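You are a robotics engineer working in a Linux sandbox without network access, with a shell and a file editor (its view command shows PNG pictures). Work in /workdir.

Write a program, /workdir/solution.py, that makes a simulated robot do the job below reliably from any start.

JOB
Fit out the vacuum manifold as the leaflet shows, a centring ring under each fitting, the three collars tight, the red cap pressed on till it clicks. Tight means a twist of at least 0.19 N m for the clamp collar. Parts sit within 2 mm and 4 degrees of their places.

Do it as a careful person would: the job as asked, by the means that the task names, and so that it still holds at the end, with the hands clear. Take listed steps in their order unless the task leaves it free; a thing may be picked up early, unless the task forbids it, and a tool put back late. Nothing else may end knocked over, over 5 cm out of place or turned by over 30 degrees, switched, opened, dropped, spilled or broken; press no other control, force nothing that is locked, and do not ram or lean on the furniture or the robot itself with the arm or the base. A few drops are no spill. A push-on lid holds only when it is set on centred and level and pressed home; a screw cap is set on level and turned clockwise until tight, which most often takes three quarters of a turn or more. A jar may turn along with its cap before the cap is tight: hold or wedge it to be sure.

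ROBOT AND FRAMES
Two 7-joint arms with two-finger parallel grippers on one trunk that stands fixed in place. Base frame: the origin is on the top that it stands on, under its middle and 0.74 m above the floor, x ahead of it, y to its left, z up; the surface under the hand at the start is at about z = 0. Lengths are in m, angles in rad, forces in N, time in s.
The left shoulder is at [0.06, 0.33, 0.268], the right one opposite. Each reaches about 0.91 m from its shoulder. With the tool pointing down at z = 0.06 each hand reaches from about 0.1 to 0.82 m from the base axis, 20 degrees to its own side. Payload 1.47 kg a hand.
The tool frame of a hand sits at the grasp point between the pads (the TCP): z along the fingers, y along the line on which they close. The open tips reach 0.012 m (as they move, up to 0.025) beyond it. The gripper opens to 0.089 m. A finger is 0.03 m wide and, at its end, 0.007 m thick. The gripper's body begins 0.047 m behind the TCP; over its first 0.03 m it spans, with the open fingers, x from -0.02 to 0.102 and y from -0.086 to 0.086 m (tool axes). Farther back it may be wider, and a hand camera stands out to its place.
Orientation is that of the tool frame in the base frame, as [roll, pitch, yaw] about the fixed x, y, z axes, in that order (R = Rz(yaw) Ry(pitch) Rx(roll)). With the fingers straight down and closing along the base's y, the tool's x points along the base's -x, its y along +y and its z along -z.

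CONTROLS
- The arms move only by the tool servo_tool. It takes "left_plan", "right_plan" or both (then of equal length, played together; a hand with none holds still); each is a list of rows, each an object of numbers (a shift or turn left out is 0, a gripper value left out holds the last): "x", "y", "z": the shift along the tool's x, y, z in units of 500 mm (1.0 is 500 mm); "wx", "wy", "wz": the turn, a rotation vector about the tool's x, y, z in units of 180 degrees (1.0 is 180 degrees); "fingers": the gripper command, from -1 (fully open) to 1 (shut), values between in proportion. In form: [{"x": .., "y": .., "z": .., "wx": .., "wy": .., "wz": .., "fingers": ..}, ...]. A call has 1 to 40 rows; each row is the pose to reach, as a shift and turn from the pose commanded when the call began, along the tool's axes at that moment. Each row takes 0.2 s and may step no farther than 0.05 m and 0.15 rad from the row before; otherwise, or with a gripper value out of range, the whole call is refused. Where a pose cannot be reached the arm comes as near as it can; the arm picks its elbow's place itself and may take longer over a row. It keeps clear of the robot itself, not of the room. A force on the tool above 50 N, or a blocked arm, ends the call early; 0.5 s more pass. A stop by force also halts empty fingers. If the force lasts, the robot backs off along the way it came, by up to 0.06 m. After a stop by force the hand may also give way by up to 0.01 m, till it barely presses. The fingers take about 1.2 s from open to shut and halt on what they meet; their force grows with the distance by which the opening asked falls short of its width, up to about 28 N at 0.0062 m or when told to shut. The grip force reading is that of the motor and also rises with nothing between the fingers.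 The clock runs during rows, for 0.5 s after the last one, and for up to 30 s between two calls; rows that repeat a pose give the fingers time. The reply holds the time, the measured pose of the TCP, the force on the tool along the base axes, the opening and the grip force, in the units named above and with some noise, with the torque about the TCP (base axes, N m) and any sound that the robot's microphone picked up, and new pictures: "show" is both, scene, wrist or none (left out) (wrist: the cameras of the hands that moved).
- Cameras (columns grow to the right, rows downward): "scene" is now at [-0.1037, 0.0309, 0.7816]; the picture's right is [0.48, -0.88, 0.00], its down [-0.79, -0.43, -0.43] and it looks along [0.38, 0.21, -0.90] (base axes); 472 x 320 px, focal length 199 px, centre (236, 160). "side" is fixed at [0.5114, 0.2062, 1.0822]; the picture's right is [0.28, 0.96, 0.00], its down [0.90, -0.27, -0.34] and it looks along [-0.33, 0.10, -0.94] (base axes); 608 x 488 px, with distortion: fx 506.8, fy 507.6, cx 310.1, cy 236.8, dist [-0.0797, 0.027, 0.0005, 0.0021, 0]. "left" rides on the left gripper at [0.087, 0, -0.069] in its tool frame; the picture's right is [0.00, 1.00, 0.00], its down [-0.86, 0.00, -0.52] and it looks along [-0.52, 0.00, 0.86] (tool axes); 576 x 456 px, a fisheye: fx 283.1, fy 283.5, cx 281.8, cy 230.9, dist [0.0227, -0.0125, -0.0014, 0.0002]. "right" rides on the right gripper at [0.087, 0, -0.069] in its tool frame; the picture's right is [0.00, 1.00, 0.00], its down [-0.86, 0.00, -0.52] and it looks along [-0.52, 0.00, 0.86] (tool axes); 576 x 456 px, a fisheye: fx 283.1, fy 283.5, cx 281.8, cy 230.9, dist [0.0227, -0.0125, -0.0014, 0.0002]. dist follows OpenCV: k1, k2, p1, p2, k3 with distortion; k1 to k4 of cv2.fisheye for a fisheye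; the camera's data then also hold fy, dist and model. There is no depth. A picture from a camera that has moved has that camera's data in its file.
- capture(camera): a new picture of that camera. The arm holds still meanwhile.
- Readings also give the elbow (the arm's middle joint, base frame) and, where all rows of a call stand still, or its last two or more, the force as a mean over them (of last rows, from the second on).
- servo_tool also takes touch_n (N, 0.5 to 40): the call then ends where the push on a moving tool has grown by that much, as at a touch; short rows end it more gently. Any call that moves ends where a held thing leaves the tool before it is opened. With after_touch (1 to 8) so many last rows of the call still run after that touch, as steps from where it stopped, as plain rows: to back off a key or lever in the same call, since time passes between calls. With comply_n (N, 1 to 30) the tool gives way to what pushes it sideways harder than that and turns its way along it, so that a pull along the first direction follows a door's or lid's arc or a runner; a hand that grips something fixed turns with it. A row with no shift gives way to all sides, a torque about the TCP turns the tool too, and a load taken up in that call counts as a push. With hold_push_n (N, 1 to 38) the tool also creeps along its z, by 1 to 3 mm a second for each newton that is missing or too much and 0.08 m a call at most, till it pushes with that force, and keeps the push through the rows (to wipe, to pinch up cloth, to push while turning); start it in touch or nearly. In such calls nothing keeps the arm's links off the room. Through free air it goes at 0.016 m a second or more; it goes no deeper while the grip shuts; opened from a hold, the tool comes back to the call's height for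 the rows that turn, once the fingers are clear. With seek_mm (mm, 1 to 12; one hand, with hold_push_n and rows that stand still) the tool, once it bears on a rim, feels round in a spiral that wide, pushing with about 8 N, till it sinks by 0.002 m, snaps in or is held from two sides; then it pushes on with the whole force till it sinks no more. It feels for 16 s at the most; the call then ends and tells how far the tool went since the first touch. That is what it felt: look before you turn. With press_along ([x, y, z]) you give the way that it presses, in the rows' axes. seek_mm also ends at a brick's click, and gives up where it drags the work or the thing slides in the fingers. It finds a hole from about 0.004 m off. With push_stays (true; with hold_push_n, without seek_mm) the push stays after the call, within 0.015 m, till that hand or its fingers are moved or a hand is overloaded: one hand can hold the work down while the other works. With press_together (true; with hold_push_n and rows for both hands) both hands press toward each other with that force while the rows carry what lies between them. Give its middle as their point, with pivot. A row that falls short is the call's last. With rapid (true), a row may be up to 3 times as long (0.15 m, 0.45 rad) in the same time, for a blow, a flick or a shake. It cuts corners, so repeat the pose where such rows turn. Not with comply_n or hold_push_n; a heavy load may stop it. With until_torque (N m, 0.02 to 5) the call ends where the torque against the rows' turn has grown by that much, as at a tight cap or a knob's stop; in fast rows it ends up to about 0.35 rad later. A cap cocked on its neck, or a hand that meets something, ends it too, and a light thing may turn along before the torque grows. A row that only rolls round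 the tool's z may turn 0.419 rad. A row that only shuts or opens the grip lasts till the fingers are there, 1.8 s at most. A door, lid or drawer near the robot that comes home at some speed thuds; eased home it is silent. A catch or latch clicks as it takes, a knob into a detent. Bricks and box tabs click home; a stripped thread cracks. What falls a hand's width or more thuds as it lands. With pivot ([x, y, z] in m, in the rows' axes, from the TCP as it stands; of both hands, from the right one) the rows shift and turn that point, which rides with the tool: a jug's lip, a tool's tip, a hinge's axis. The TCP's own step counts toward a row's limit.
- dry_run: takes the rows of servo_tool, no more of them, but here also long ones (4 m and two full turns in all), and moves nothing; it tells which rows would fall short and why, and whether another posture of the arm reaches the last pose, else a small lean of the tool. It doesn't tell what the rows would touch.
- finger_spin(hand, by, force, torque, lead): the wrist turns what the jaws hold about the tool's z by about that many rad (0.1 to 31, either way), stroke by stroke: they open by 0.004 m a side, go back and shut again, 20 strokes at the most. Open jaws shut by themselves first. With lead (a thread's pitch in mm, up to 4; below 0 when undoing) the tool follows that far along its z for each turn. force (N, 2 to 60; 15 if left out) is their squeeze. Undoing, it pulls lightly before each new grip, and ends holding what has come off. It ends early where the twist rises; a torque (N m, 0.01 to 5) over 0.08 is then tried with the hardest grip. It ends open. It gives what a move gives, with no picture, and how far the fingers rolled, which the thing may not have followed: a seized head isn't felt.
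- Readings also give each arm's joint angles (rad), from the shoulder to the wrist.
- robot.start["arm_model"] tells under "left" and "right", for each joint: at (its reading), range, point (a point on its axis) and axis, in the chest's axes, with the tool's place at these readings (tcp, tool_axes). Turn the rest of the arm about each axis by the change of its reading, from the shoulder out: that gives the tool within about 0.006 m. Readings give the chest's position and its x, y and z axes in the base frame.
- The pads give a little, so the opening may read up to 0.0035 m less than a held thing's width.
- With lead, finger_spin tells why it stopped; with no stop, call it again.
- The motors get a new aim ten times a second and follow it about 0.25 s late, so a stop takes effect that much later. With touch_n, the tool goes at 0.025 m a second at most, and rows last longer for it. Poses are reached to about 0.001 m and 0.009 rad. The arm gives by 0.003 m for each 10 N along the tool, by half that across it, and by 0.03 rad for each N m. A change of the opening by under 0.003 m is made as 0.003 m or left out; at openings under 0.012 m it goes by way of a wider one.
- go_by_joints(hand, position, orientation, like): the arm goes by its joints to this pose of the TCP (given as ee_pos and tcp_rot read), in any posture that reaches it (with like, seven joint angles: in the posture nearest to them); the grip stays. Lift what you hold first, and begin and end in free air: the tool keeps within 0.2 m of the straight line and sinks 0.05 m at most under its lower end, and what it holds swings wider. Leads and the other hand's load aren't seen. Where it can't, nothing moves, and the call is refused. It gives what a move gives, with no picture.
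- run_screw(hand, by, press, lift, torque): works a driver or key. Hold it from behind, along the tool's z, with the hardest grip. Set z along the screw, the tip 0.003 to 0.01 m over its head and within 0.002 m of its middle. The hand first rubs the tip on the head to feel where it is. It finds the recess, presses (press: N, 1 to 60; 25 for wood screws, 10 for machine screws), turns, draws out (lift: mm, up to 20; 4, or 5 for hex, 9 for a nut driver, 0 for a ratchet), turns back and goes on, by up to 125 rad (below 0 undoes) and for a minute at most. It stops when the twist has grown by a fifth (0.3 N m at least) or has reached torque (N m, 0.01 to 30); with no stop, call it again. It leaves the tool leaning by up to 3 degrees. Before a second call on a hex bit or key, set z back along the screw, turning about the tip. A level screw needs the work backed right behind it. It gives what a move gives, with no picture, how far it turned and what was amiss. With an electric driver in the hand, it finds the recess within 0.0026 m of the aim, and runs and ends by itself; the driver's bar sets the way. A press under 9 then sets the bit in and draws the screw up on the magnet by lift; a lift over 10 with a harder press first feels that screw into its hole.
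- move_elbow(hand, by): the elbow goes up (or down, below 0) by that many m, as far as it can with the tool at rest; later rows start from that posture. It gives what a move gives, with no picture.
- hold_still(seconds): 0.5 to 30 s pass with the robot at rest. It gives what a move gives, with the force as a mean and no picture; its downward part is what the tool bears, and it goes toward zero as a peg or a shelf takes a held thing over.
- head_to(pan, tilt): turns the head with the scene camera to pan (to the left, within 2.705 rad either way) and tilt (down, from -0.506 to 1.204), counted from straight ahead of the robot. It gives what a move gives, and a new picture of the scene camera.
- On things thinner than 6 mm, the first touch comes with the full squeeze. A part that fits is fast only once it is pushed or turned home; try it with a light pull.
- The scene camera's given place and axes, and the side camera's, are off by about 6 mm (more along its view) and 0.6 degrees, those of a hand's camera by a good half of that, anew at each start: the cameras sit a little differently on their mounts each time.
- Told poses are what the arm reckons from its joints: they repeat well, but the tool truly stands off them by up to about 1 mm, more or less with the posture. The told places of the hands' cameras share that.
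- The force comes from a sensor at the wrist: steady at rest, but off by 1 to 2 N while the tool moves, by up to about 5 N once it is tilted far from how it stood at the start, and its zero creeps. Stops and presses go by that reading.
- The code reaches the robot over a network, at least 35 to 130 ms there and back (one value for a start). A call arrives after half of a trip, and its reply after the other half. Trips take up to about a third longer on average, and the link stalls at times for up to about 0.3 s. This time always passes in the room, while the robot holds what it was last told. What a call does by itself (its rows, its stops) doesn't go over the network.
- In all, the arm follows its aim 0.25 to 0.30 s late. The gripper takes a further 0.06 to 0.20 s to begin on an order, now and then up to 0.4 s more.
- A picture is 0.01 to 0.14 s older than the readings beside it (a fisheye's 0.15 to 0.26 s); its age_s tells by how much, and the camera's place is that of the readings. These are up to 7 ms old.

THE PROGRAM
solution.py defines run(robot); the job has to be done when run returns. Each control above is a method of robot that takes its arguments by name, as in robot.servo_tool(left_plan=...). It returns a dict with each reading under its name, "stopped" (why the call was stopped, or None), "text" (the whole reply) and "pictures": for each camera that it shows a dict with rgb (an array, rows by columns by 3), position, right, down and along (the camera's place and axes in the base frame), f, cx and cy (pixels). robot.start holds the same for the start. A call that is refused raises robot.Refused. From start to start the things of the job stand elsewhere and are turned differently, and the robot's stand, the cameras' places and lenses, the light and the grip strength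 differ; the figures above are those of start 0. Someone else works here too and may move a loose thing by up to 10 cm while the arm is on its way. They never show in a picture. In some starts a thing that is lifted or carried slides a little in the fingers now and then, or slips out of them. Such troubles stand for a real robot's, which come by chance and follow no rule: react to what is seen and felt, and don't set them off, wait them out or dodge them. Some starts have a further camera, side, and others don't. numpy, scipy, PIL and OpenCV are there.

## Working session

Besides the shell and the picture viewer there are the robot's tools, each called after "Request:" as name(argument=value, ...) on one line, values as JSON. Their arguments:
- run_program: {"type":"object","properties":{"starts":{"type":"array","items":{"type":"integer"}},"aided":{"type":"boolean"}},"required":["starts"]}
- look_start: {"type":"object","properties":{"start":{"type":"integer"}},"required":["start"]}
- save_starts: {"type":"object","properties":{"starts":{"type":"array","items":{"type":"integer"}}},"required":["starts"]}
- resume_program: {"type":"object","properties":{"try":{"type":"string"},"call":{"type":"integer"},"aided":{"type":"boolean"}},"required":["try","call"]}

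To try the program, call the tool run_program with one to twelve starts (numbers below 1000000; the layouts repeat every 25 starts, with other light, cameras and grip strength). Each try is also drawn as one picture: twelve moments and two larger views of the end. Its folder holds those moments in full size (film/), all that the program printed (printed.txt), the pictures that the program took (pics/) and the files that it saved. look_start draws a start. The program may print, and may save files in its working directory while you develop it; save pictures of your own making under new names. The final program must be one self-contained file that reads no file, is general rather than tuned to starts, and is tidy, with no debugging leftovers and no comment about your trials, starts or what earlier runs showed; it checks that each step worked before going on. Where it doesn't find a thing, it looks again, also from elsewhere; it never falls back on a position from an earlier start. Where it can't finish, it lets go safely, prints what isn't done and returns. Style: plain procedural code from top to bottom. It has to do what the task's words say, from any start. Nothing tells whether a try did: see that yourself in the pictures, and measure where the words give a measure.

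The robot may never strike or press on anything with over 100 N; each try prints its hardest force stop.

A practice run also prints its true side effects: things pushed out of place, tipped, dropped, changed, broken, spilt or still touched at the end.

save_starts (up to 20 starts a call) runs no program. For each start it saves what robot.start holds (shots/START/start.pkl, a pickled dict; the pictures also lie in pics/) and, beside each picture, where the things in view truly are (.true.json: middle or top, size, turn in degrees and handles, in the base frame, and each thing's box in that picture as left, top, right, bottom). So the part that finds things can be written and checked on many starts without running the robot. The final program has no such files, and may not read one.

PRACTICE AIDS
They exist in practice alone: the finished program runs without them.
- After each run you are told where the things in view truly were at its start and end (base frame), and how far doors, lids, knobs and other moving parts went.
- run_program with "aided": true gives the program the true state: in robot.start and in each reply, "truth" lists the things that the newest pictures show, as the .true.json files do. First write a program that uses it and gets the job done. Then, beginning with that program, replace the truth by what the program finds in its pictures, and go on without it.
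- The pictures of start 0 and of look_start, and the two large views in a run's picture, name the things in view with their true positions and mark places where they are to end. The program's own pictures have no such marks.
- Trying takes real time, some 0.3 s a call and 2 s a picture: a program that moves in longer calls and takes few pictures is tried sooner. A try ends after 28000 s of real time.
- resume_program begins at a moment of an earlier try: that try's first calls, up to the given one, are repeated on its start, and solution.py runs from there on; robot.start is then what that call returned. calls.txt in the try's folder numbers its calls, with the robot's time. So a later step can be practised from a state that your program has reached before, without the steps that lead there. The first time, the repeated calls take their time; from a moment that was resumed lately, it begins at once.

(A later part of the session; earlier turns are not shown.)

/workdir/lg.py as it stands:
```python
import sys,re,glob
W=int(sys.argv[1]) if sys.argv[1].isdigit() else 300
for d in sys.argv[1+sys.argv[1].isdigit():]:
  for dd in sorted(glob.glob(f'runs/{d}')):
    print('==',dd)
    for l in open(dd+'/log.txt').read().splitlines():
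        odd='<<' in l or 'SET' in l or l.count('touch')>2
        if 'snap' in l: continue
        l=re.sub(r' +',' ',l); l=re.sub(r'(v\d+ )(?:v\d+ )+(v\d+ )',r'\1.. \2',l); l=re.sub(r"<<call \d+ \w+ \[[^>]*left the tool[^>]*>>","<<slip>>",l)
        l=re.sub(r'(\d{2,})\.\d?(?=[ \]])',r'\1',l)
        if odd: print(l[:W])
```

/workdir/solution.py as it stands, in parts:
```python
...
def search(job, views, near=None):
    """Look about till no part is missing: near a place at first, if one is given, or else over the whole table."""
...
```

Request:
run_program(starts=[26,33,59,60,61,62,63,64,65,66,69,70], aided=true)

```text
start 26: the program ran to its end; ended at 987 s after 547 calls; force stops 0; side effects: none; picture: runs/027_start26/film.png
truly, at the start (base frame, m): centring ring middle [0.105, -0.06, 0.021], turned -11.0 degrees; gauge head middle [0.038, -0.112, 0.035], turned 68.0 degrees; centring ring middle [0.174, -0.073, 0.021], turned -11.0 degrees; vent valve middle [0.38, -0.178, 0.028], turned -41.0 degrees; centring ring middle [0.243, -0.086, 0.021], turned -11.0 degrees; hose nozzle middle [0.091, 0.072, 0.027], turned 55.0 degrees; clamp collar middle [0.533, -0.366, 0.011], turned -134.0 degrees; clamp collar middle [0.414, -0.319, 0.011], turned 156.0 degrees; clamp collar middle [0.289, -0.428, 0.011], turned -149.0 degrees; dust cap middle [0.456, -0.545, 0.012], turned 48.0 degrees; leaflet middle [0.527, -0.029, 0.133], turned -57.0 degrees; ring stand middle [0.174, -0.073, 0.011], turned -11.0 degrees
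truly, at the end (base frame, m): centring ring middle [0.313, -0.309, 0.076], turned -24.0 degrees; gauge head middle [0.186, -0.183, 0.113], turned 68.0 degrees; centring ring middle [0.186, -0.182, 0.076], turned -9.0 degrees; vent valve middle [0.249, -0.246, 0.106], turned -70.0 degrees; centring ring middle [0.249, -0.246, 0.076], turned -27.0 degrees; hose nozzle middle [0.313, -0.309, 0.105], turned -5.0 degrees; clamp collar middle [0.313, -0.309, 0.078], turned -49.0 degrees; clamp collar middle [0.25, -0.245, 0.078], turned 166.0 degrees; clamp collar middle [0.186, -0.182, 0.078], turned -171.0 degrees; dust cap middle [0.313, -0.309, 0.126], turned 78.0 degrees
The manifold is fitted out.

start 33: the program ran to its end; ended at 938 s after 539 calls; force stops 0; side effects: none; picture: runs/027_start33/film.png
truly, at the start (base frame, m): centring ring middle [0.49, 0.436, 0.021], turned -140.0 degrees; gauge head middle [0.529, 0.56, 0.035], turned -156.0 degrees; centring ring middle [0.436, 0.391, 0.021], turned -140.0 degrees; vent valve middle [0.232, 0.348, 0.028], turned -115.0 degrees; centring ring middle [0.382, 0.346, 0.021], turned -140.0 degrees; hose nozzle middle [0.478, 0.198, 0.027], turned -158.0 degrees; clamp collar middle [0.289, -0.146, 0.011], turned 128.0 degrees; clamp collar middle [0.215, -0.097, 0.011], turned 42.0 degrees; clamp collar middle [0.371, 0.15, 0.011], turned 24.0 degrees; dust cap middle [0.262, 0.04, 0.012], turned 64.0 degrees; leaflet middle [0.614, -0.029, 0.133], turned -134.0 degrees; ring stand middle [0.436, 0.391, 0.011], turned -140.0 degrees
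truly, at the end (base frame, m): centring ring middle [0.186, 0.111, 0.076], turned -172.0 degrees; gauge head middle [0.313, 0.238, 0.113], turned 155.0 degrees; centring ring middle [0.25, 0.175, 0.076], turned -180.0 degrees; vent valve middle [0.25, 0.175, 0.106], turned -130.0 degrees; centring ring middle [0.313, 0.238, 0.076], turned -156.0 degrees; hose nozzle middle [0.186, 0.111, 0.105], turned -113.0 degrees; clamp collar middle [0.186, 0.111, 0.078], turned -171.0 degrees; clamp collar middle [0.25, 0.175, 0.078], turned 144.0 degrees; clamp collar middle [0.313, 0.238, 0.078], turned 39.0 degrees; dust cap middle [0.186, 0.111, 0.126], turned 94.0 degrees
The manifold is fitted out.

start 59: the program ran to its end; ended at 1037 s after 594 calls; force stops 0; side effects: none; picture: runs/027_start59/film.png
truly, at the start (base frame, m): centring ring middle [0.474, 0.539, 0.021], turned -161.0 degrees; gauge head middle [0.233, 0.363, 0.035], turned -129.0 degrees; centring ring middle [0.408, 0.516, 0.021], turned -161.0 degrees; vent valve middle [0.466, 0.673, 0.028], turned -109.0 degrees; centring ring middle [0.342, 0.493, 0.021], turned -161.0 degrees; hose nozzle middle [0.544, 0.592, 0.027], turned 168.0 degrees; clamp collar middle [0.326, 0.056, 0.011], turned 35.0 degrees; clamp collar middle [-0.098, 0.101, 0.011], turned -47.0 degrees; clamp collar middle [0.107, 0.226, 0.011], turned -122.0 degrees; dust cap middle [0.19, 0.025, 0.012], turned 53.0 degrees; leaflet middle [0.48, -0.027, 0.133], turned -133.0 degrees; ring stand middle [0.408, 0.516, 0.011], turned -161.0 degrees
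truly, at the end (base frame, m): centring ring middle [0.186, 0.182, 0.076], turned 19.0 degrees; gauge head middle [0.313, 0.309, 0.113], turned -130.0 degrees; centring ring middle [0.249, 0.246, 0.076], turned 174.0 degrees; vent valve middle [0.25, 0.246, 0.106], turned 177.0 degrees; centring ring middle [0.314, 0.309, 0.076], turned 155.0 degrees; hose nozzle middle [0.186, 0.181, 0.105], turned 63.0 degrees; clamp collar middle [0.25, 0.245, 0.078], turned 29.0 degrees; clamp collar middle [0.186, 0.182, 0.078], turned 93.0 degrees; clamp collar middle [0.313, 0.309, 0.078], turned -37.0 degrees; dust cap middle [0.186, 0.181, 0.126], turned 7.0 degrees
Setback: the gauge is not between the fingers.
The manifold is fitted out.

start 60: the program ran to its end; ended at 975 s after 539 calls; force stops 0; side effects: none; picture: runs/027_start60/film.png
truly, at the start (base frame, m): centring ring middle [0.096, 0.131, 0.021], turned -85.0 degrees; gauge head middle [0.333, 0.257, 0.035], turned -15.0 degrees; centring ring middle [0.102, 0.062, 0.021], turned -85.0 degrees; vent valve middle [0.23, 0.108, 0.028], turned 156.0 degrees; centring ring middle [0.108, -0.008, 0.021], turned -85.0 degrees; hose nozzle middle [-0.018, 0.119, 0.027], turned -96.0 degrees; clamp collar middle [0.351, -0.259, 0.011], turned 84.0 degrees; clamp collar middle [0.223, -0.41, 0.011], turned -175.0 degrees; clamp collar middle [0.045, -0.469, 0.011], turned -85.0 degrees; dust cap middle [0.357, -0.189, 0.012], turned 174.0 degrees; leaflet middle [0.55, -0.115, 0.133], turned -107.0 degrees; ring stand middle [0.102, 0.062, 0.011], turned -85.0 degrees
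truly, at the end (base frame, m): centring ring middle [0.203, -0.24, 0.076], turned -13.0 degrees; gauge head middle [0.203, -0.059, 0.113], turned -15.0 degrees; centring ring middle [0.203, -0.15, 0.076], turned 139.0 degrees; vent valve middle [0.203, -0.15, 0.106], turned 138.0 degrees; centring ring middle [0.203, -0.06, 0.076], turned -144.0 degrees; hose nozzle middle [0.203, -0.239, 0.105], turned 40.0 degrees; clamp collar middle [0.203, -0.06, 0.078], turned 63.0 degrees; clamp collar middle [0.203, -0.15, 0.078], turned 154.0 degrees; clamp collar middle [0.203, -0.24, 0.078], turned 69.0 degrees; dust cap middle [0.203, -0.239, 0.126], turned 114.0 degrees
The manifold is fitted out.

start 61: the program ran to its end; ended at 940 s after 535 calls; force stops 0; side effects: none; picture: runs/027_start61/film.png
truly, at the start (base frame, m): centring ring middle [0.484, 0.462, 0.021], turned -127.0 degrees; gauge head middle [0.546, 0.303, 0.035], turned -41.0 degrees; centring ring middle [0.442, 0.407, 0.021], turned -127.0 degrees; vent valve middle [0.34, 0.182, 0.028], turned -7.0 degrees; centring ring middle [0.4, 0.351, 0.021], turned -127.0 degrees; hose nozzle middle [0.24, 0.346, 0.027], turned 174.0 degrees; clamp collar middle [0.091, 0.223, 0.011], turned 132.0 degrees; clamp collar middle [0.137, -0.026, 0.011], turned 137.0 degrees; clamp collar middle [0.453, 0.141, 0.011], turned -89.0 degrees; dust cap middle [0.231, -0.06, 0.012], turned 77.0 degrees; leaflet middle [0.518, -0.021, 0.133], turned -136.0 degrees; ring stand middle [0.442, 0.407, 0.011], turned -127.0 degrees
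truly, at the end (base frame, m): centring ring middle [0.186, 0.111, 0.076], turned -172.0 degrees; gauge head middle [0.314, 0.239, 0.113], turned -71.0 degrees; centring ring middle [0.25, 0.175, 0.076], turned 175.0 degrees; vent valve middle [0.25, 0.176, 0.106], turned -81.0 degrees; centring ring middle [0.313, 0.238, 0.076], turned -156.0 degrees; hose nozzle middle [0.186, 0.11, 0.105], turned 171.0 degrees; clamp collar middle [0.25, 0.175, 0.078], turned -126.0 degrees; clamp collar middle [0.186, 0.111, 0.078], turned -124.0 degrees; clamp collar middle [0.313, 0.238, 0.078], turned -169.0 degrees; dust cap middle [0.186, 0.11, 0.126], turned 107.0 degrees
Setback: the nozzle is not between the fingers.
The manifold is fitted out.

start 62: the program ran to its end; ended at 1126 s after 627 calls; force stops 0; side effects: none; picture: runs/027_start62/film.png
truly, at the start (base frame, m): centring ring middle [0.441, 0.494, 0.021], turned -139.0 degrees; gauge head middle [0.416, 0.133, 0.035], turned -53.0 degrees; centring ring middle [0.387, 0.448, 0.021], turned -139.0 degrees; vent valve middle [0.537, 0.321, 0.028], turned 143.0 degrees; centring ring middle [0.334, 0.402, 0.021], turned -139.0 degrees; hose nozzle middle [0.338, 0.155, 0.027], turned 81.0 degrees; clamp collar middle [0.08, -0.098, 0.011], turned 101.0 degrees; clamp collar middle [-0.136, 0.056, 0.011], turned -175.0 degrees; clamp collar middle [0.136, 0.021, 0.011], turned 28.0 degrees; dust cap middle [0.105, 0.212, 0.012], turned 40.0 degrees; leaflet middle [0.505, 0.001, 0.133], turned -136.0 degrees; ring stand middle [0.387, 0.448, 0.011], turned -139.0 degrees
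truly, at the end (base frame, m): centring ring middle [0.186, 0.111, 0.076], turned -12.0 degrees; gauge head middle [0.313, 0.239, 0.113], turned -23.0 degrees; centring ring middle [0.25, 0.175, 0.076], turned -144.0 degrees; vent valve middle [0.25, 0.175, 0.106], turned -156.0 degrees; centring ring middle [0.313, 0.239, 0.076], turned 179.0 degrees; hose nozzle middle [0.186, 0.11, 0.105], turned 172.0 degrees; clamp collar middle [0.25, 0.175, 0.078], turned -116.0 degrees; clamp collar middle [0.186, 0.111, 0.078], turned -33.0 degrees; clamp collar middle [0.313, 0.238, 0.078], turned 68.0 degrees; dust cap middle [0.186, 0.11, 0.126], turned -140.0 degrees
Setback: the ring does not sit right on port 3.
Setback: the fingers did not get the ring.
The manifold is fitted out.

start 63: the program ran to its end; ended at 1023 s after 594 calls; force stops 0; side effects: none; picture: runs/027_start63/film.png
truly, at the start (base frame, m): centring ring middle [0.465, 0.5, 0.021], turned -136.0 degrees; gauge head middle [0.584, 0.54, 0.035], turned -153.0 degrees; centring ring middle [0.414, 0.452, 0.021], turned -136.0 degrees; vent valve middle [0.231, 0.419, 0.028], turned 153.0 degrees; centring ring middle [0.364, 0.403, 0.021], turned -136.0 degrees; hose nozzle middle [0.455, 0.356, 0.027], turned 82.0 degrees; clamp collar middle [0.151, -0.089, 0.011], turned -61.0 degrees; clamp collar middle [-0.089, 0.106, 0.011], turned -78.0 degrees; clamp collar middle [0.18, 0.065, 0.011], turned -171.0 degrees; dust cap middle [0.233, 0.154, 0.012], turned 37.0 degrees; leaflet middle [0.597, 0.045, 0.133], turned -144.0 degrees; ring stand middle [0.414, 0.452, 0.011], turned -136.0 degrees
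truly, at the end (base frame, m): centring ring middle [0.186, 0.182, 0.076], turned 88.0 degrees; gauge head middle [0.314, 0.309, 0.113], turned 177.0 degrees; centring ring middle [0.25, 0.246, 0.076], turned -139.0 degrees; vent valve middle [0.249, 0.246, 0.106], turned 138.0 degrees; centring ring middle [0.314, 0.309, 0.076], turned -91.0 degrees; hose nozzle middle [0.186, 0.181, 0.105], turned 4.0 degrees; clamp collar middle [0.25, 0.245, 0.078], turned -6.0 degrees; clamp collar middle [0.186, 0.182, 0.078], turned 54.0 degrees; clamp collar middle [0.313, 0.309, 0.078], turned -112.0 degrees; dust cap middle [0.186, 0.181, 0.126], turned 127.0 degrees
Setback: the collar slipped out of the fingers.
The manifold is fitted out.

start 64: the program ran to its end; ended at 942 s after 526 calls; force stops 0; side effects: none; picture: runs/027_start64/film.png
truly, at the start (base frame, m): centring ring middle [0.463, 0.43, 0.021], turned -134.0 degrees; gauge head middle [0.443, 0.116, 0.035], turned -101.0 degrees; centring ring middle [0.414, 0.379, 0.021], turned -134.0 degrees; vent valve middle [0.266, 0.381, 0.028], turned 128.0 degrees; centring ring middle [0.366, 0.329, 0.021], turned -134.0 degrees; hose nozzle middle [0.389, 0.199, 0.027], turned -71.0 degrees; clamp collar middle [0.068, -0.189, 0.011], turned 105.0 degrees; clamp collar middle [0.161, 0.263, 0.011], turned 116.0 degrees; clamp collar middle [0.303, -0.019, 0.011], turned -75.0 degrees; dust cap middle [0.259, 0.109, 0.012], turned -52.0 degrees; ring stand middle [0.414, 0.379, 0.011], turned -134.0 degrees; leaflet middle [0.517, -0.092, 0.133], turned -140.0 degrees
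truly, at the end (base frame, m): centring ring middle [0.186, 0.111, 0.076], turned 151.0 degrees; gauge head middle [0.314, 0.238, 0.113], turned -100.0 degrees; centring ring middle [0.25, 0.174, 0.076], turned 135.0 degrees; vent valve middle [0.25, 0.174, 0.106], turned 129.0 degrees; centring ring middle [0.314, 0.238, 0.076], turned -162.0 degrees; hose nozzle middle [0.186, 0.111, 0.105], turned -58.0 degrees; clamp collar middle [0.186, 0.111, 0.078], turned 23.0 degrees; clamp collar middle [0.313, 0.238, 0.078], turned 162.0 degrees; clamp collar middle [0.25, 0.175, 0.078], turned -31.0 degrees; dust cap middle [0.186, 0.111, 0.126], turned -82.0 degrees
The manifold is fitted out.

start 65: the program ran to its end; ended at 1022 s after 596 calls; force stops 0; side effects: none; picture: runs/027_start65/film.png
truly, at the start (base frame, m): centring ring middle [0.453, 0.492, 0.021], turned -122.0 degrees; gauge head middle [0.255, 0.073, 0.035], turned 90.0 degrees; centring ring middle [0.417, 0.432, 0.021], turned -122.0 degrees; vent valve middle [0.174, 0.281, 0.028], turned 160.0 degrees; centring ring middle [0.38, 0.373, 0.021], turned -122.0 degrees; hose nozzle middle [0.278, 0.347, 0.027], turned -10.0 degrees; clamp collar middle [0.141, 0.202, 0.011], turned 43.0 degrees; clamp collar middle [-0.118, -0.048, 0.011], turned 67.0 degrees; clamp collar middle [0.271, -0.106, 0.011], turned -23.0 degrees; dust cap middle [0.079, 0.013, 0.012], turned 157.0 degrees; leaflet middle [0.546, 0.07, 0.133], turned -138.0 degrees; ring stand middle [0.417, 0.432, 0.011], turned -122.0 degrees
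truly, at the end (base frame, m): centring ring middle [0.186, 0.111, 0.076], turned 153.0 degrees; gauge head middle [0.313, 0.238, 0.113], turned 130.0 degrees; centring ring middle [0.25, 0.175, 0.076], turned 162.0 degrees; vent valve middle [0.25, 0.175, 0.106], turned -95.0 degrees; centring ring middle [0.313, 0.238, 0.076], turned -148.0 degrees; hose nozzle middle [0.185, 0.111, 0.105], turned -55.0 degrees; clamp collar middle [0.313, 0.238, 0.078], turned -99.0 degrees; clamp collar middle [0.186, 0.111, 0.078], turned -140.0 degrees; clamp collar middle [0.25, 0.175, 0.078], turned -73.0 degrees; dust cap middle [0.185, 0.111, 0.126], turned 157.0 degrees
Setback: the collar does not go down on its seat.
The manifold is fitted out.

start 66: the program ran to its end; ended at 982 s after 533 calls; force stops 0; side effects: none; picture: runs/027_start66/film.png
truly, at the start (base frame, m): centring ring middle [0.158, 0.58, 0.021], turned -69.0 degrees; gauge head middle [0.138, 0.218, 0.035], turned -63.0 degrees; centring ring middle [0.183, 0.515, 0.021], turned -69.0 degrees; vent valve middle [0.412, 0.393, 0.028], turned 173.0 degrees; centring ring middle [0.208, 0.45, 0.021], turned -69.0 degrees; hose nozzle middle [0.311, 0.261, 0.027], turned 166.0 degrees; clamp collar middle [0.259, -0.196, 0.011], turned -162.0 degrees; clamp collar middle [0.336, 0.149, 0.011], turned 93.0 degrees; clamp collar middle [0.19, -0.032, 0.011], turned 36.0 degrees; dust cap middle [0.144, 0.101, 0.012], turned 139.0 degrees; leaflet middle [0.552, 0.076, 0.133], turned -89.0 degrees; ring stand middle [0.183, 0.515, 0.011], turned -69.0 degrees
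truly, at the end (base frame, m): centring ring middle [0.253, 0.109, 0.076], turned 171.0 degrees; gauge head middle [0.253, 0.29, 0.113], turned -18.0 degrees; centring ring middle [0.253, 0.2, 0.076], turned -128.0 degrees; vent valve middle [0.252, 0.201, 0.106], turned 157.0 degrees; centring ring middle [0.253, 0.29, 0.076], turned -111.0 degrees; hose nozzle middle [0.253, 0.109, 0.105], turned 107.0 degrees; clamp collar middle [0.253, 0.11, 0.078], turned -136.0 degrees; clamp collar middle [0.253, 0.29, 0.078], turned 164.0 degrees; clamp collar middle [0.253, 0.2, 0.078], turned 31.0 degrees; dust cap middle [0.253, 0.109, 0.126], turned 109.0 degrees
The manifold is fitted out.

start 69: the program ran to its end; ended at 943 s after 544 calls; force stops 0; side effects: none; picture: runs/027_start69/film.png
truly, at the start (base frame, m): centring ring middle [0.483, 0.395, 0.021], turned -100.0 degrees; gauge head middle [0.341, 0.181, 0.035], turned 27.0 degrees; centring ring middle [0.471, 0.326, 0.021], turned -100.0 degrees; vent valve middle [0.601, 0.466, 0.028], turned -79.0 degrees; centring ring middle [0.459, 0.257, 0.021], turned -100.0 degrees; hose nozzle middle [0.34, 0.51, 0.027], turned -61.0 degrees; clamp collar middle [0.094, -0.024, 0.011], turned -131.0 degrees; clamp collar middle [0.038, 0.206, 0.011], turned 133.0 degrees; clamp collar middle [0.393, 0.115, 0.011], turned -75.0 degrees; dust cap middle [0.029, 0.077, 0.012], turned 66.0 degrees; leaflet middle [0.509, -0.139, 0.133], turned -139.0 degrees; ring stand middle [0.471, 0.326, 0.011], turned -100.0 degrees
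truly, at the end (base frame, m): centring ring middle [0.186, 0.111, 0.076], turned -131.0 degrees; gauge head middle [0.313, 0.239, 0.113], turned -33.0 degrees; centring ring middle [0.25, 0.175, 0.076], turned -130.0 degrees; vent valve middle [0.25, 0.175, 0.106], turned -139.0 degrees; centring ring middle [0.313, 0.238, 0.076], turned -85.0 degrees; hose nozzle middle [0.186, 0.11, 0.105], turned -154.0 degrees; clamp collar middle [0.186, 0.111, 0.078], turned -170.0 degrees; clamp collar middle [0.25, 0.175, 0.078], turned 10.0 degrees; clamp collar middle [0.313, 0.238, 0.078], turned -36.0 degrees; dust cap middle [0.186, 0.11, 0.126], turned 52.0 degrees
The manifold is fitted out.

start 70: the program ran to its end; ended at 991 s after 556 calls; force stops 0; side effects: none; picture: runs/027_start70/film.png
truly, at the start (base frame, m): centring ring middle [0.549, 0.378, 0.021], turned -130.0 degrees; gauge head middle [0.195, 0.294, 0.035], turned 76.0 degrees; centring ring middle [0.504, 0.325, 0.021], turned -130.0 degrees; vent valve middle [0.291, 0.415, 0.028], turned 89.0 degrees; centring ring middle [0.46, 0.271, 0.021], turned -130.0 degrees; hose nozzle middle [0.509, 0.571, 0.027], turned 118.0 degrees; clamp collar middle [0.2, -0.08, 0.011], turned -115.0 degrees; clamp collar middle [0.133, 0.187, 0.011], turned 61.0 degrees; clamp collar middle [0.385, 0.199, 0.011], turned 112.0 degrees; dust cap middle [0.141, -0.118, 0.012], turned 43.0 degrees; leaflet middle [0.513, -0.038, 0.133], turned -146.0 degrees; ring stand middle [0.504, 0.325, 0.011], turned -130.0 degrees
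truly, at the end (base frame, m): centring ring middle [0.186, 0.11, 0.076], turned -144.0 degrees; gauge head middle [0.314, 0.238, 0.113], turned 75.0 degrees; centring ring middle [0.25, 0.175, 0.076], turned -159.0 degrees; vent valve middle [0.25, 0.174, 0.106], turned 30.0 degrees; centring ring middle [0.313, 0.238, 0.076], turned -145.0 degrees; hose nozzle middle [0.186, 0.11, 0.105], turned 14.0 degrees; clamp collar middle [0.186, 0.111, 0.078], turned -75.0 degrees; clamp collar middle [0.25, 0.175, 0.078], turned 176.0 degrees; clamp collar middle [0.313, 0.238, 0.078], turned -132.0 degrees; dust cap middle [0.186, 0.11, 0.126], turned 74.0 degrees
Setback: the gauge is not between the fingers.
The manifold is fitted out.
```

```bash
cd /workdir && python3 lg.py 330 '027_start62' | head -12; python3 lg.py 420 '027_start65' | sed -n 7,16p; python3 lg.py 300 '027_start63' | sed -n 7,14p; grep -l "FORCE" runs/027*/log.txt; grep -o "FORCE[^]]*]" runs/027*/log.txt | cut -c1-150 | head
```

```text
== runs/027_start62
ring2 l c1.2 l0.00>0.00 ; v39 hover 0.76 [0.3 0.3 0. ]; v40 near 0.59/0.59; v41 grip 0.61 [1.1]; seat 0.77/1.0 [-0.4 0. ]; <<slip>> v42 set 0.65 [-0.3 -3.7]; 
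SET: the ring does not sit right on port 3; v43 v44 inspect 0.73/2 [186 106 72] [0.2 1.9 9.8]; v45 witness 0.68; 0.71 70.1; 
ring2 l c1.0 l0.00>-0.19 <<stage>>; v46 hover 0.71 [0.3 0.2 0. ]; v47 near 0.57/0.57; 
SET: the fingers did not get the ring; 
ring2 l c1.1 l0.00>-0.19 <<stage>>; v48 hover 0.69 [-0.3 0.1 0. ]; v49 near 0.57/0.57; 
```

```bash
cd /workdir && cat lg.py; grep -A6 "does not sit" runs/027_start62/log.txt | cut -c1-400; echo; grep -B2 -A4 "does not go down" runs/027_start65/log.txt | tr -s ' ' | cut -c1-900; echo; grep -B1 -A4 "slipped" runs/027_start63/log.txt | tr -s ' ' | cut -c1-500
```

```text
import sys,re,glob
W=int(sys.argv[1]) if sys.argv[1].isdigit() else 300
for d in sys.argv[1+sys.argv[1].isdigit():]:
  for dd in sorted(glob.glob(f'runs/{d}')):
    print('==',dd)
    for l in open(dd+'/log.txt').read().splitlines():
        odd='<<' in l or 'SET' in l or l.count('touch')>2
        if 'snap' in l: continue
        l=re.sub(r' +',' ',l); l=re.sub(r'(v\d+ )(?:v\d+ )+(v\d+ )',r'\1.. \2',l); l=re.sub(r"<<call \d+ \w+ \[[^>]*left the tool[^>]*>>","<<slip>>",l)
        l=re.sub(r'(\d{2,})\.\d?(?=[ \]])',r'\1',l)
        if odd: print(l[:W])
SET: the ring does not sit right on port 3; v43 v44 inspect 0.73/2 [186.6 106.1  72.6] [0.2 1.9 9.8]; v45 witness 0.68; 0.71 70.1; 
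ring2 l c1.0 l0.00>-0.19 <<stage>>; v46 hover 0.71 [0.3 0.2 0. ]; v47 near 0.57/0.57; 
SET: the fingers did not get the ring; 
ring2 l c1.1 l0.00>-0.19 <<stage>>; v48 hover 0.69 [-0.3  0.1  0. ]; v49 near 0.57/0.57; 
ring2 l c1.3 l0.00>0.00 ; v50 hover 0.75 [0.1 1.1 0. ]; v51 near 0.63/0.63; v52 grip 0.59  [-1.1]; seat 0.77/1.0 [-0.6  0.5]; touch [-0.2 -0.1  0.5]; v53 set 0.75 [0.7 0.4]; 
gauge0 r c0.2 l0.00>0.00 ; v54 hover 0.49 [-1.4  0.1  0. ]; v55 near 0.54/0.54; v56 grip 0.47  [0.]; seat 0.76/1.0 [-0.2  1.2]; touch [ 0.   0.1 -0.1]; v57 set 0.41 [-0.2 -0.3]; 
valve1 l c0.6 l0.00>0.00 ; v58 hover 0.52 [ 0.4 -1.4  0. ]; v59 near 0.52/0.52; v60 grip 0.46  [0.2]; seat 0.74/1.0 [ 0.2 -0.1]; touch [0.3 0.2 0.8]; v61 set 0.39 [0.2 0.3]; 

nozzle2 r c0.2 l0.00>0.00 ; v46 hover 0.33 [-0.1 0.1 0. ]; v47 near 0.35/0.35; v48 grip 0.41 [-0.1]; seat 0.74/1.0 [-0.4 0.8]; touch [ 0.3 -0.2 0.3]; v49 set 0.33 [-0.4 -0.4]; 
collar0 r c2.4 l0.25>0.25 ; v50 hover 0.51 [-0.2 -0.2 0. ]; v51 near 0.43/0.43; v52 grip 0.43 [1.9]; seat 0.27/0.6 [-0.6 3.4]; touch [0.3 1.3 3.7]; v53 grip 0.27 [0.3]; touch [0.2 0.9 5.8]; touch [0.5 1.9 6.4]; touch [-0.1 0.9 5.7]; touch [-0. 0.4 6.3]; touch [-0.2 -1.2 7.9]; touch [ 0.5 -0.9 7.7]; touch [1.9 0.7 8.7]; touch [1.3 1. 8.4]; touch [-0.5 0.8 8.2]; touch [-2.2 -1.4 7.8]; touch [-0.2 -2.2 7.1]; touch [ 2.6 -1.8 7.1]; touch [ 0.1 -0.2 7.2]; 
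SET: the collar does not go down on its seat; 
collar0 l c1.6 l0.00>0.00 ; v54 hover 0.54 [1.7 1.7 0. ]; v55 near 0.44/0.44; v56 grip 0.52 [-0.2]; seat 0.43/0.9 [-0.6 0.2]; touch [ 0.3 -0.5 1.3]; v57 set 0.29 [ 0.5 -0.3]; v58 
turn l 2.4 0.29 [-0.1 0.2]; stop 18.6; -0.13; 0.17; 0.18; 0.19; 0.21; 0.25; 0.28; 
collar1 l c0.8 l0.00>0.00 ; v59 hover 0.53 [-0.2 1.3 0. ]; v60 near 0.42/0.42; v61 grip 0.58 [0.2]; seat 0.43/0.9 [0.3 0.9]; touch [-0.2 -0.2 0.1]; v62 set 0.27 [ 0.1 -0.8]; v63 
turn r 2.4 0.33 [-0.5 -0.9]; stop 18.7; -0.07; 0.16; 0.19; 0.21; 0.23; 0.24; 0.27; 

collar0 r c1.5 l0.00>0.00 ; v51 hover 0.46 [-0.1 0.4 0. ]; v52 near 0.48/0.48; <<call 265 servo_tool ['stopped in row 6 (right hand): the held thing left the tool; the commanded pose is now the', 'stopped in row 6 (right hand): the held thing left the tool; the commanded pose is now the']>> 
SET: the collar slipped out of the fingers; v53 v54 v55 inspect 0.58/2 [231.2 178.8 12.8] [-6.8 7.3 -0. ]; v56 v57 inspect 0.52/2 [173.6 58.6 -0.5] [ 0. 0. 10.]; v58 witness 0.52; 0.52 0.5; 
collar0 r c1.6 l0.00>0.00 ; v59 hover 0.54 [-0.9 1.1 0. ]; v60 near 0.44/0.44; v61 grip 0.47 [-4.8]; seat 0.30/0.9 [ 0. -0.8]; touch [-0. 0.4 -0. ]; v62 set 0.30 [-0.4 0.9]; v63 
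turn r 2.4 0.29 [0. 0.]; stop 18.6; -0.16; 0.17; 0.19; 0.20; 0.22; 0.24; 0.24; 0.29; 
collar1 r c1.5 l0.00>0.00 ; v64 hover 0.52 [-0.5 2.1 0. ]; v65 near 0.45/0.45; v66 grip 0.49 [-0.4]; seat 0.32/0.9 [-0.5 0.4]; touch [ 0.6 -0.8 1. ]; v67 set 0.26 [ 0.2 -0.5]; v68 
turn r 2.2 0.32 [-0. -0.]; stop 18.7; -0.20; 0.19; 0.19; 0.24; 0.25; 0.26; 0.21; 0.16; 0.12; 0.07; -0.02; -0.05; 0.25; 0.28; 
```

```bash
cd /workdir && ls runs/027_start63 | grep -v "^v0" ; grep -n "hold_still" runs/027_start63/calls.txt | sed -n '15,19p' | cut -c1-200; for r in 023 027; do grep -h -o "stop [0-9.]*; [-0-9.; ]*" runs/${r}_*/log.txt | awk -F';' 'NF>11' ; done
```

```text
calls.txt
film
film.png
log.txt
pics
printed.txt
solution.py
53:53 62.4 s hold_still
56:56 65.1 s hold_still
60:60 72.5 s hold_still
63:63 76.2 s hold_still
71:71 91.1 s hold_still
stop 18.6; -0.18; 0.20; 0.21; 0.23; 0.24; 0.24; 0.18; 0.15; 0.10; -0.02; 0.00; 0.16; 0.27; 
stop 18.5; -0.09; 0.09; 0.12; 0.14; 0.18; 0.19; 0.20; 0.22; 0.24; 0.28; 
stop 18.7; -0.14; 0.14; 0.15; 0.17; 0.20; 0.21; 0.22; 0.20; 0.19; 0.15; 0.12; 0.02; 0.02; 0.15; 0.26; 0.26; 0.28; 
stop 18.5; -0.14; 0.15; 0.16; 0.17; 0.10; 0.08; 0.08; 0.22; 0.24; 0.25; 0.28; 
stop 18.5; -0.10; -0.02; 0.11; 0.13; 0.15; 0.19; 0.20; 0.20; 0.20; 0.26; 0.29; 
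stop 18.6; -0.19; 0.17; 0.18; 0.21; 0.23; 0.19; 0.08; 0.09; -0.02; -0.02; 0.24; 0.25; 0.27; 
stop 18.5; -0.14; 0.16; 0.17; 0.19; 0.14; 0.11; -0.01; 0.01; 0.20; 0.22; 0.22; 0.25; 0.27; 
stop 18.7; -0.20; 0.19; 0.19; 0.24; 0.25; 0.26; 0.21; 0.16; 0.12; 0.07; -0.02; -0.05; 0.25; 0.28; 
stop 18.6; -0.17; 0.17; 0.20; 0.23; 0.24; 0.20; 0.16; 0.06; 0.05; 0.02; 0.25; 0.24; 0.28; 
```

```bash
cd /workdir && cp -r src src_027 && cat final.py && python3 final.py && cat > unused.py <<'EOF'
import ast,re,builtins
s=open('solution.py').read();t=ast.parse(s)
loads={}
for n in ast.walk(t):
    if isinstance(n,ast.Name) and isinstance(n.ctx,ast.Load): loads[n.id]=loads.get(n.id,0)+1
top=set()
for n in t.body:
    names=[n.name] if isinstance(n,(ast.FunctionDef,ast.ClassDef)) else [x.id for tg in getattr(n,'targets',[]) for x in ast.walk(tg) if isinstance(x,ast.Name)] if isinstance(n,ast.Assign) else [a.asname or a.name for a in n.names] if isinstance(n,(ast.Import,ast.ImportFrom)) else []
    for x in names:
        if x in top: print('twice',x)
        top.add(x)
        if x not in loads: print('unused top',x)
for f in t.body:
    if isinstance(f,ast.FunctionDef):
        st={n.id for n in ast.walk(f) if isinstance(n,ast.Name) and isinstance(n.ctx,ast.Store)}|{n.arg for n in ast.walk(f) if isinstance(n,ast.arg)}|{n.name for n in ast.walk(f) if isinstance(n,(ast.ExceptHandler,ast.FunctionDef)) and n.name and n is not f}
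        ld={n.id for n in ast.walk(f) if isinstance(n,ast.Name) and isinstance(n.ctx,ast.Load)}
        for x in st-ld-{'_'}: print('unused local',f.name,x)
        for x in ld-st-top-set(dir(builtins)): print('UNDEFINED',f.name,x)
        for x in st&top: print('shadow',f.name,x)
at={n.attr for n in ast.walk(t) if isinstance(n,ast.Attribute) and isinstance(n.ctx,ast.Store)}|{k.arg for n in ast.walk(t) if isinstance(n,ast.Call) and getattr(n.func,'id','')=='SimpleNamespace' for k in n.keywords}
al={n.attr for n in ast.walk(t) if isinstance(n,ast.Attribute) and isinstance(n.ctx,ast.Load)}
print('attrs never read',at-al)
L=s.splitlines();print(len(L),'lines; over 130:',sum(len(l)>130 for l in L),'max',max(map(len,L)))
print([l for l in L if re.search(r'note\(|truth|pickle|open\(|print',l)])
EOF
python3 unused.py; cat src/c_see.py
```

```text
import glob,re,ast
text=''.join(open(p).read() for p in sorted(glob.glob('/workdir/src/[a-y]_*.py')))
text=re.sub(r'^ +note\(.*\n','',text,flags=re.M).replace('except job.robot.Refused as why:','except job.robot.Refused:')
assert 'note(' not in text.replace('note_stand(','')
ast.parse(text)
open('/workdir/solution.py','w').write(text)
print(len(text.splitlines()),'lines; longest',max(map(len,text.splitlines())))
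1893 lines; longest 139
unused top yaw_of
unused top run
shadow follow miss
shadow joint_path sample
unused local stand_up axes
shadow best_way rise
attrs never read {None}
1893 lines; over 130: 11 max 139
['            print(f"Setback: {trouble}.")', '            print(f"Setback: {trouble}.")', '        print(f"Giving up: {trouble}.")', '            print(f"Setback: {trouble}.")', '    print(f"Not done: {left}." if left else "The manifold is fitted out.")']


# ---------------------------------------------------------------- pictures

PITCH = 0.09
BORE_Z = 0.070
LEAFLET = np.array([[-0.21, 0, 0], [0.21, 0, 0], [0.21, 0.139, 0.263], [-0.21, 0.139, 0.263]])


def as_view(picture, error=np.zeros(6)):
    """A picture with its camera's data, corrected by the error of the camera's mount."""
    left, _, right = np.linalg.svd(np.array([picture[name] for name in ("right", "down", "along")]).T)
    view = SimpleNamespace(
        told=(np.array(picture["position"], float), left @ right), dist=picture.get("dist"),
        focal=np.array([picture["f"], picture.get("fy", picture["f"])]), middle=np.array([picture["cx"], picture["cy"]]))
    rgb = cv2.GaussianBlur(np.asarray(picture["rgb"], np.float32), (0, 0), 0.7) + 12
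    view.colour = np.log(rgb)
    view.grey = view.colour.mean(2)
    slope = cv2.Sobel(rgb, -1, 1, 0, scale=1 / 8) + 1j * cv2.Sobel(rgb, -1, 0, 1, scale=1 / 8)
    strength = np.sqrt((np.abs(slope) ** 2).mean(2)) + 1e-3
    weakest = 0.03 * cv2.blur(rgb.mean(2), (9, 9))
    edges = (slope ** 2).mean(2) / strength / (cv2.dilate(strength, np.ones((5, 5))) + weakest)
    view.edges = np.dstack([edges.real, edges.imag]).astype(np.float32)
    view.soft_edges = cv2.GaussianBlur(view.edges, (0, 0), 1.5)
    return remounted(view, error)


def remounted(view, error):
    place, axes = view.told
    view.place, view.axes = place + axes @ error[:3], axes @ from_rotvec(error[3:])
    return view


def lens_curve(view, angle):
    return np.polyval(np.append(view.dist[::-1], 1), angle ** 2)


def project(view, points):
    local = (points - view.place) @ view.axes
    if view.dist is None:
        return view.middle + view.focal * local[..., :2] / np.maximum(local[..., 2:], 1e-3)
    off_axis = norm(local[..., :2])[..., None] + 1e-12
    angle = np.minimum(np.arctan2(off_axis, local[..., 2:]), 1.5)
    return view.middle + view.focal * local[..., :2] * angle * lens_curve(view, angle) / off_axis


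def rays(view, pixels):
    flat = (pixels - view.middle) / view.focal
    if view.dist is None:
        return unit(np.concatenate([flat, np.ones_like(flat[..., :1])], -1)) @ view.axes.T
    angle = bent = norm(flat)[..., None]
    for _ in range(5):
        angle = bent / lens_curve(view, angle)
    return np.concatenate([unit(flat) * np.sin(angle), np.cos(angle)], -1) @ view.axes.T


def sample(image, pixels):
    flat = np.ascontiguousarray(pixels, np.float32).reshape(-1, 2)
    padded = np.resize(flat, (len(flat) // 1024 + 1, 1024, 2))
    values = cv2.remap(image, padded, None, cv2.INTER_LINEAR, borderMode=cv2.BORDER_REPLICATE)
    return values.reshape((-1,) + image.shape[2:])[:len(flat)].reshape(pixels.shape[:-1] + image.shape[2:])


def depth_rays(view):
    height, width = view.grey.shape
    return rays(view, np.stack(np.meshgrid(np.arange(1, width, 3), np.arange(1, height, 3)), -1)).astype(np.float32)


def depth_map(view, centres, radii):
    """How far the camera sees before it meets one of these balls, for every third pixel."""
    ways = depth_rays(view)
    offsets = (centres - view.place).astype(np.float32)
    apart = norm(offsets) > radii + 0.012
    offsets, radii = offsets[apart], radii[apart].astype(np.float32)
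    along = ways @ offsets.T
    met = (along > 0) & (dot(offsets, offsets) - along ** 2 < radii ** 2)
    depth = np.where(met, along - radii / 2, 9).min(-1)
    if view.dist is not None:
        depth[(ways @ view.axes[:, 2] < 0.58) | (ways @ view.axes[:, 1] > 0.55)] = 0
    return depth


def in_sight(view, points):
    """Whether points lie in the picture with nothing of the robot before them."""
    pixels = project(view, points)
    inside = ((pixels > 3) & (pixels < np.array(view.grey.shape[::-1]) - 4)).all(-1)
    cells = np.where(inside[..., None], pixels // 3, 0).astype(int)
    return inside & (view.depth[cells[..., 1], cells[..., 0]] > norm(points - view.place))


def trunk_balls():
    rows = [(*point, radius) for a, b, radius in MAST[:3] for point in np.linspace(a, b, 2 + int(norm(np.subtract(b, a)) / 0.015))]
    rows = [row for row in rows if row[2] < 0.55] + [(0, 0, 0.01, 0.05)]
    rows += [(x, y, 0.098, 0.016) for x in np.arange(-0.07, 0.07, 0.015) for y in (-0.016, 0, 0.016)]
    for x, y, _ in SHOULDER.values():
        rows += [(x, y, z, 0.05) for z in np.arange(0.03, 0.27, 0.025)] + [(x, y, 0, 0.064), (x - 0.07, y, 0.03, 0.028)]
    return np.array(rows)


def robot_balls(job):
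    """Centres and radii of balls that cover the robot as it stands."""
    trunk = trunk_balls()
    arms = [body_balls(hand, reading(job, hand, "joint angles"), reading(job, hand, "width")) for hand in HANDS]
    return np.vstack([trunk[:, :3]] + [arm[0][0] for arm in arms]), np.concatenate([trunk[:, 3]] + [arm[1] for arm in arms])


def look(job, camera):
    if camera in HANDS:
        order(job, "hold_still", seconds=0.5)
    view = as_view(order(job, "capture", camera=camera)["pictures"][camera], job.mount_error[camera])
    view.depth = depth_map(view, *robot_balls(job))
    return view


def level_grid(centre, reach, step):
    line = np.arange(-reach, reach + step / 2, step)
    return np.stack(np.meshgrid(centre[0] + line, centre[1] + line, 0.0, indexing="ij"), -1)[:, :, 0]


def ring_mean(layer, inner, outer, step):
    """Mean of a map over an annulus round each of its cells."""
    distance = norm(level_grid((0, 0), step * np.ceil(outer / step), step))
    kernel = np.clip((outer - distance) / step + 0.5, 0, 1) * np.clip((distance - inner) / step + 0.5 + (inner == 0), 0, 1)
    return cv2.filter2D(layer.astype(np.float32), -1, (kernel / kernel.sum()).astype(np.float32))


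def peaks(layer, apart, count):
    """Cells of the highest local maxima of a map."""
    cells = np.argwhere((layer == ndimage.maximum_filter(layer, apart)) & (layer > 0))
    return tuple(cells[np.argsort(-layer[tuple(cells.T)])[:count]].T)


def placed(points, frames_xy_yaw):
    """Points of a thing that stands on the table, for each (x, y, yaw) of it."""
    poses = np.asarray(frames_xy_yaw, float)
    return points @ np.swapaxes(rot_z(poses[..., 2]), -1, -2) + (poses * [1, 1, 0])[..., None, :]


def step_across(view, poses, inner, outer):
    """How much brighter a picture is at some points of a thing than at their partners just outside."""
    inner, outer = placed(inner, poses), placed(outer, poses)
    step = sample(view.grey, project(view, inner)) - sample(view.grey, project(view, outer))
    return np.clip(step, -0.25, 0.25) * 4 * (in_sight(view, inner) & in_sight(view, outer))


def find_manifold(view):
    """(x, y, yaw) of the middle port with x towards PUMP and the labels towards -y, and how sure that is."""
    step = 0.002
    grid = level_grid((0.25, 0), 0.6, step) + BORE_Z * UP
    layer = sample(view.grey, project(view, grid))
    bores = (ring_mean(layer, 0.013, 0.019, step) - ring_mean(layer, 0, 0.008, step)) * in_sight(view, grid)
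    cells = peaks(bores, 9, 150)
    spots, darkness = grid[cells], np.minimum(bores[cells], 0.6)
    label = np.array([(x, y, 0.006) for x in np.linspace(-0.12, 0.12, 17) for y in (-0.0315, -0.0505)])
    beside = label + np.tile([[0, 0.009, 0], [0, -0.009, 0]], (17, 1))
    best = (0.0, None)
    for a, c in np.argwhere(np.abs(norm(spots[:, None] - spots) - 2 * PITCH) < 0.01):
        b = norm(spots - (spots[a] + spots[c]) / 2).argmin()
        if norm(spots[b] - (spots[a] + spots[c]) / 2) < 0.006:
            along = spots[c] - spots[a]
            pose = np.append(spots[[a, b, c], :2].mean(0), np.arctan2(along[1], along[0]))
            shifts = np.linspace(-0.006, 0.006, 5)[:, None] * [-np.sin(pose[2]), np.cos(pose[2]), 0]
            score = darkness[[a, b, c]].min() + step_across(view, pose + shifts, label, beside).mean(-1).max()
            best = max(best, (score, pose), key=lambda found: found[0])
    return best


def find_leaflet(views, manifold):
    """(x, y, yaw) of the middle of the leaflet's foot, and how sure that is."""
    rim = np.concatenate([np.linspace(LEAFLET[k - 1], LEAFLET[k], 12)[1:-1] for k in range(4)])
    inward = np.repeat([np.cross(np.cross(LEAFLET[1] - LEAFLET[0], LEAFLET[3] - LEAFLET[0]), LEAFLET[k] - LEAFLET[k - 1])
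                        for k in range(4)], 10, 0)
    best = np.append(placed(np.array([[0, 0.25, 0]]), manifold)[0, :2], manifold[2])
    for reach, step, swing, turns in ((0.45, 0.015, 0.7, 19), (0.02, 0.004, 0.08, 9)):
        spots = level_grid(best, reach, step).reshape(-1, 3)
        spots = spots[np.abs(((spots - manifold * [1, 1, 0]) @ rot_z(manifold[2]))[:, 1] - 0.25) < 0.2]
        poses = (spots[:, None] + (best[2] + np.linspace(-swing, swing, turns))[:, None] * UP).reshape(-1, 3)
        offset = unit(inward) * (0.004 + step / 2)
        scores = np.mean([step_across(view, poses, rim + offset, rim - offset).mean(-1) for view in views], 0)
        best = poses[scores.argmax()]
    return scores.max(), best


def hidden_by(view, balls, before=0.0):
    """The same view, with what lies behind some balls (x, y, z, radius), or just before them, out of sight."""
    depth = np.minimum(view.depth, depth_map(view, balls[:, :3], balls[:, 3]) - before)
    return SimpleNamespace(**{**vars(view), "depth": depth})


def mask_furniture(job, view):
    """Let the leaflet and the manifold with its parts hide what lies behind them, as the robot does."""
    pipe = [(x, 0, 0.036) for x in np.arange(-0.12, 0.121, 0.012)] + [(x, 0, 0.056) for x in (-PITCH, 0, PITCH)]
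    balls = [(*centre, 0.021) for centre in placed(np.array(pipe), job.manifold)]
    balls += [(*part.foot + (top - radius / 3) * UP, radius) for part in job.parts if part.port is not None
              for radius, top in SHAPES[part.kind].steps]
    view = hidden_by(view, np.array(balls))
    corner, across, _, up = placed(LEAFLET, job.leaflet)
    face = np.linalg.inv(np.array([across - corner, up - corner, unit(np.cross(across - corner, up - corner))]))
    eye, ways = (view.place - corner) @ face, depth_rays(view) @ face
    reach = -eye[2] / (ways[..., 2] + 1e-9)
    met = (reach > 0) & (np.abs(eye[:2] + reach[..., None] * ways[..., :2] - 0.5) < 0.54).all(-1)
    view.depth = np.where(met, np.minimum(view.depth, reach - 0.03), view.depth)
    return view
```

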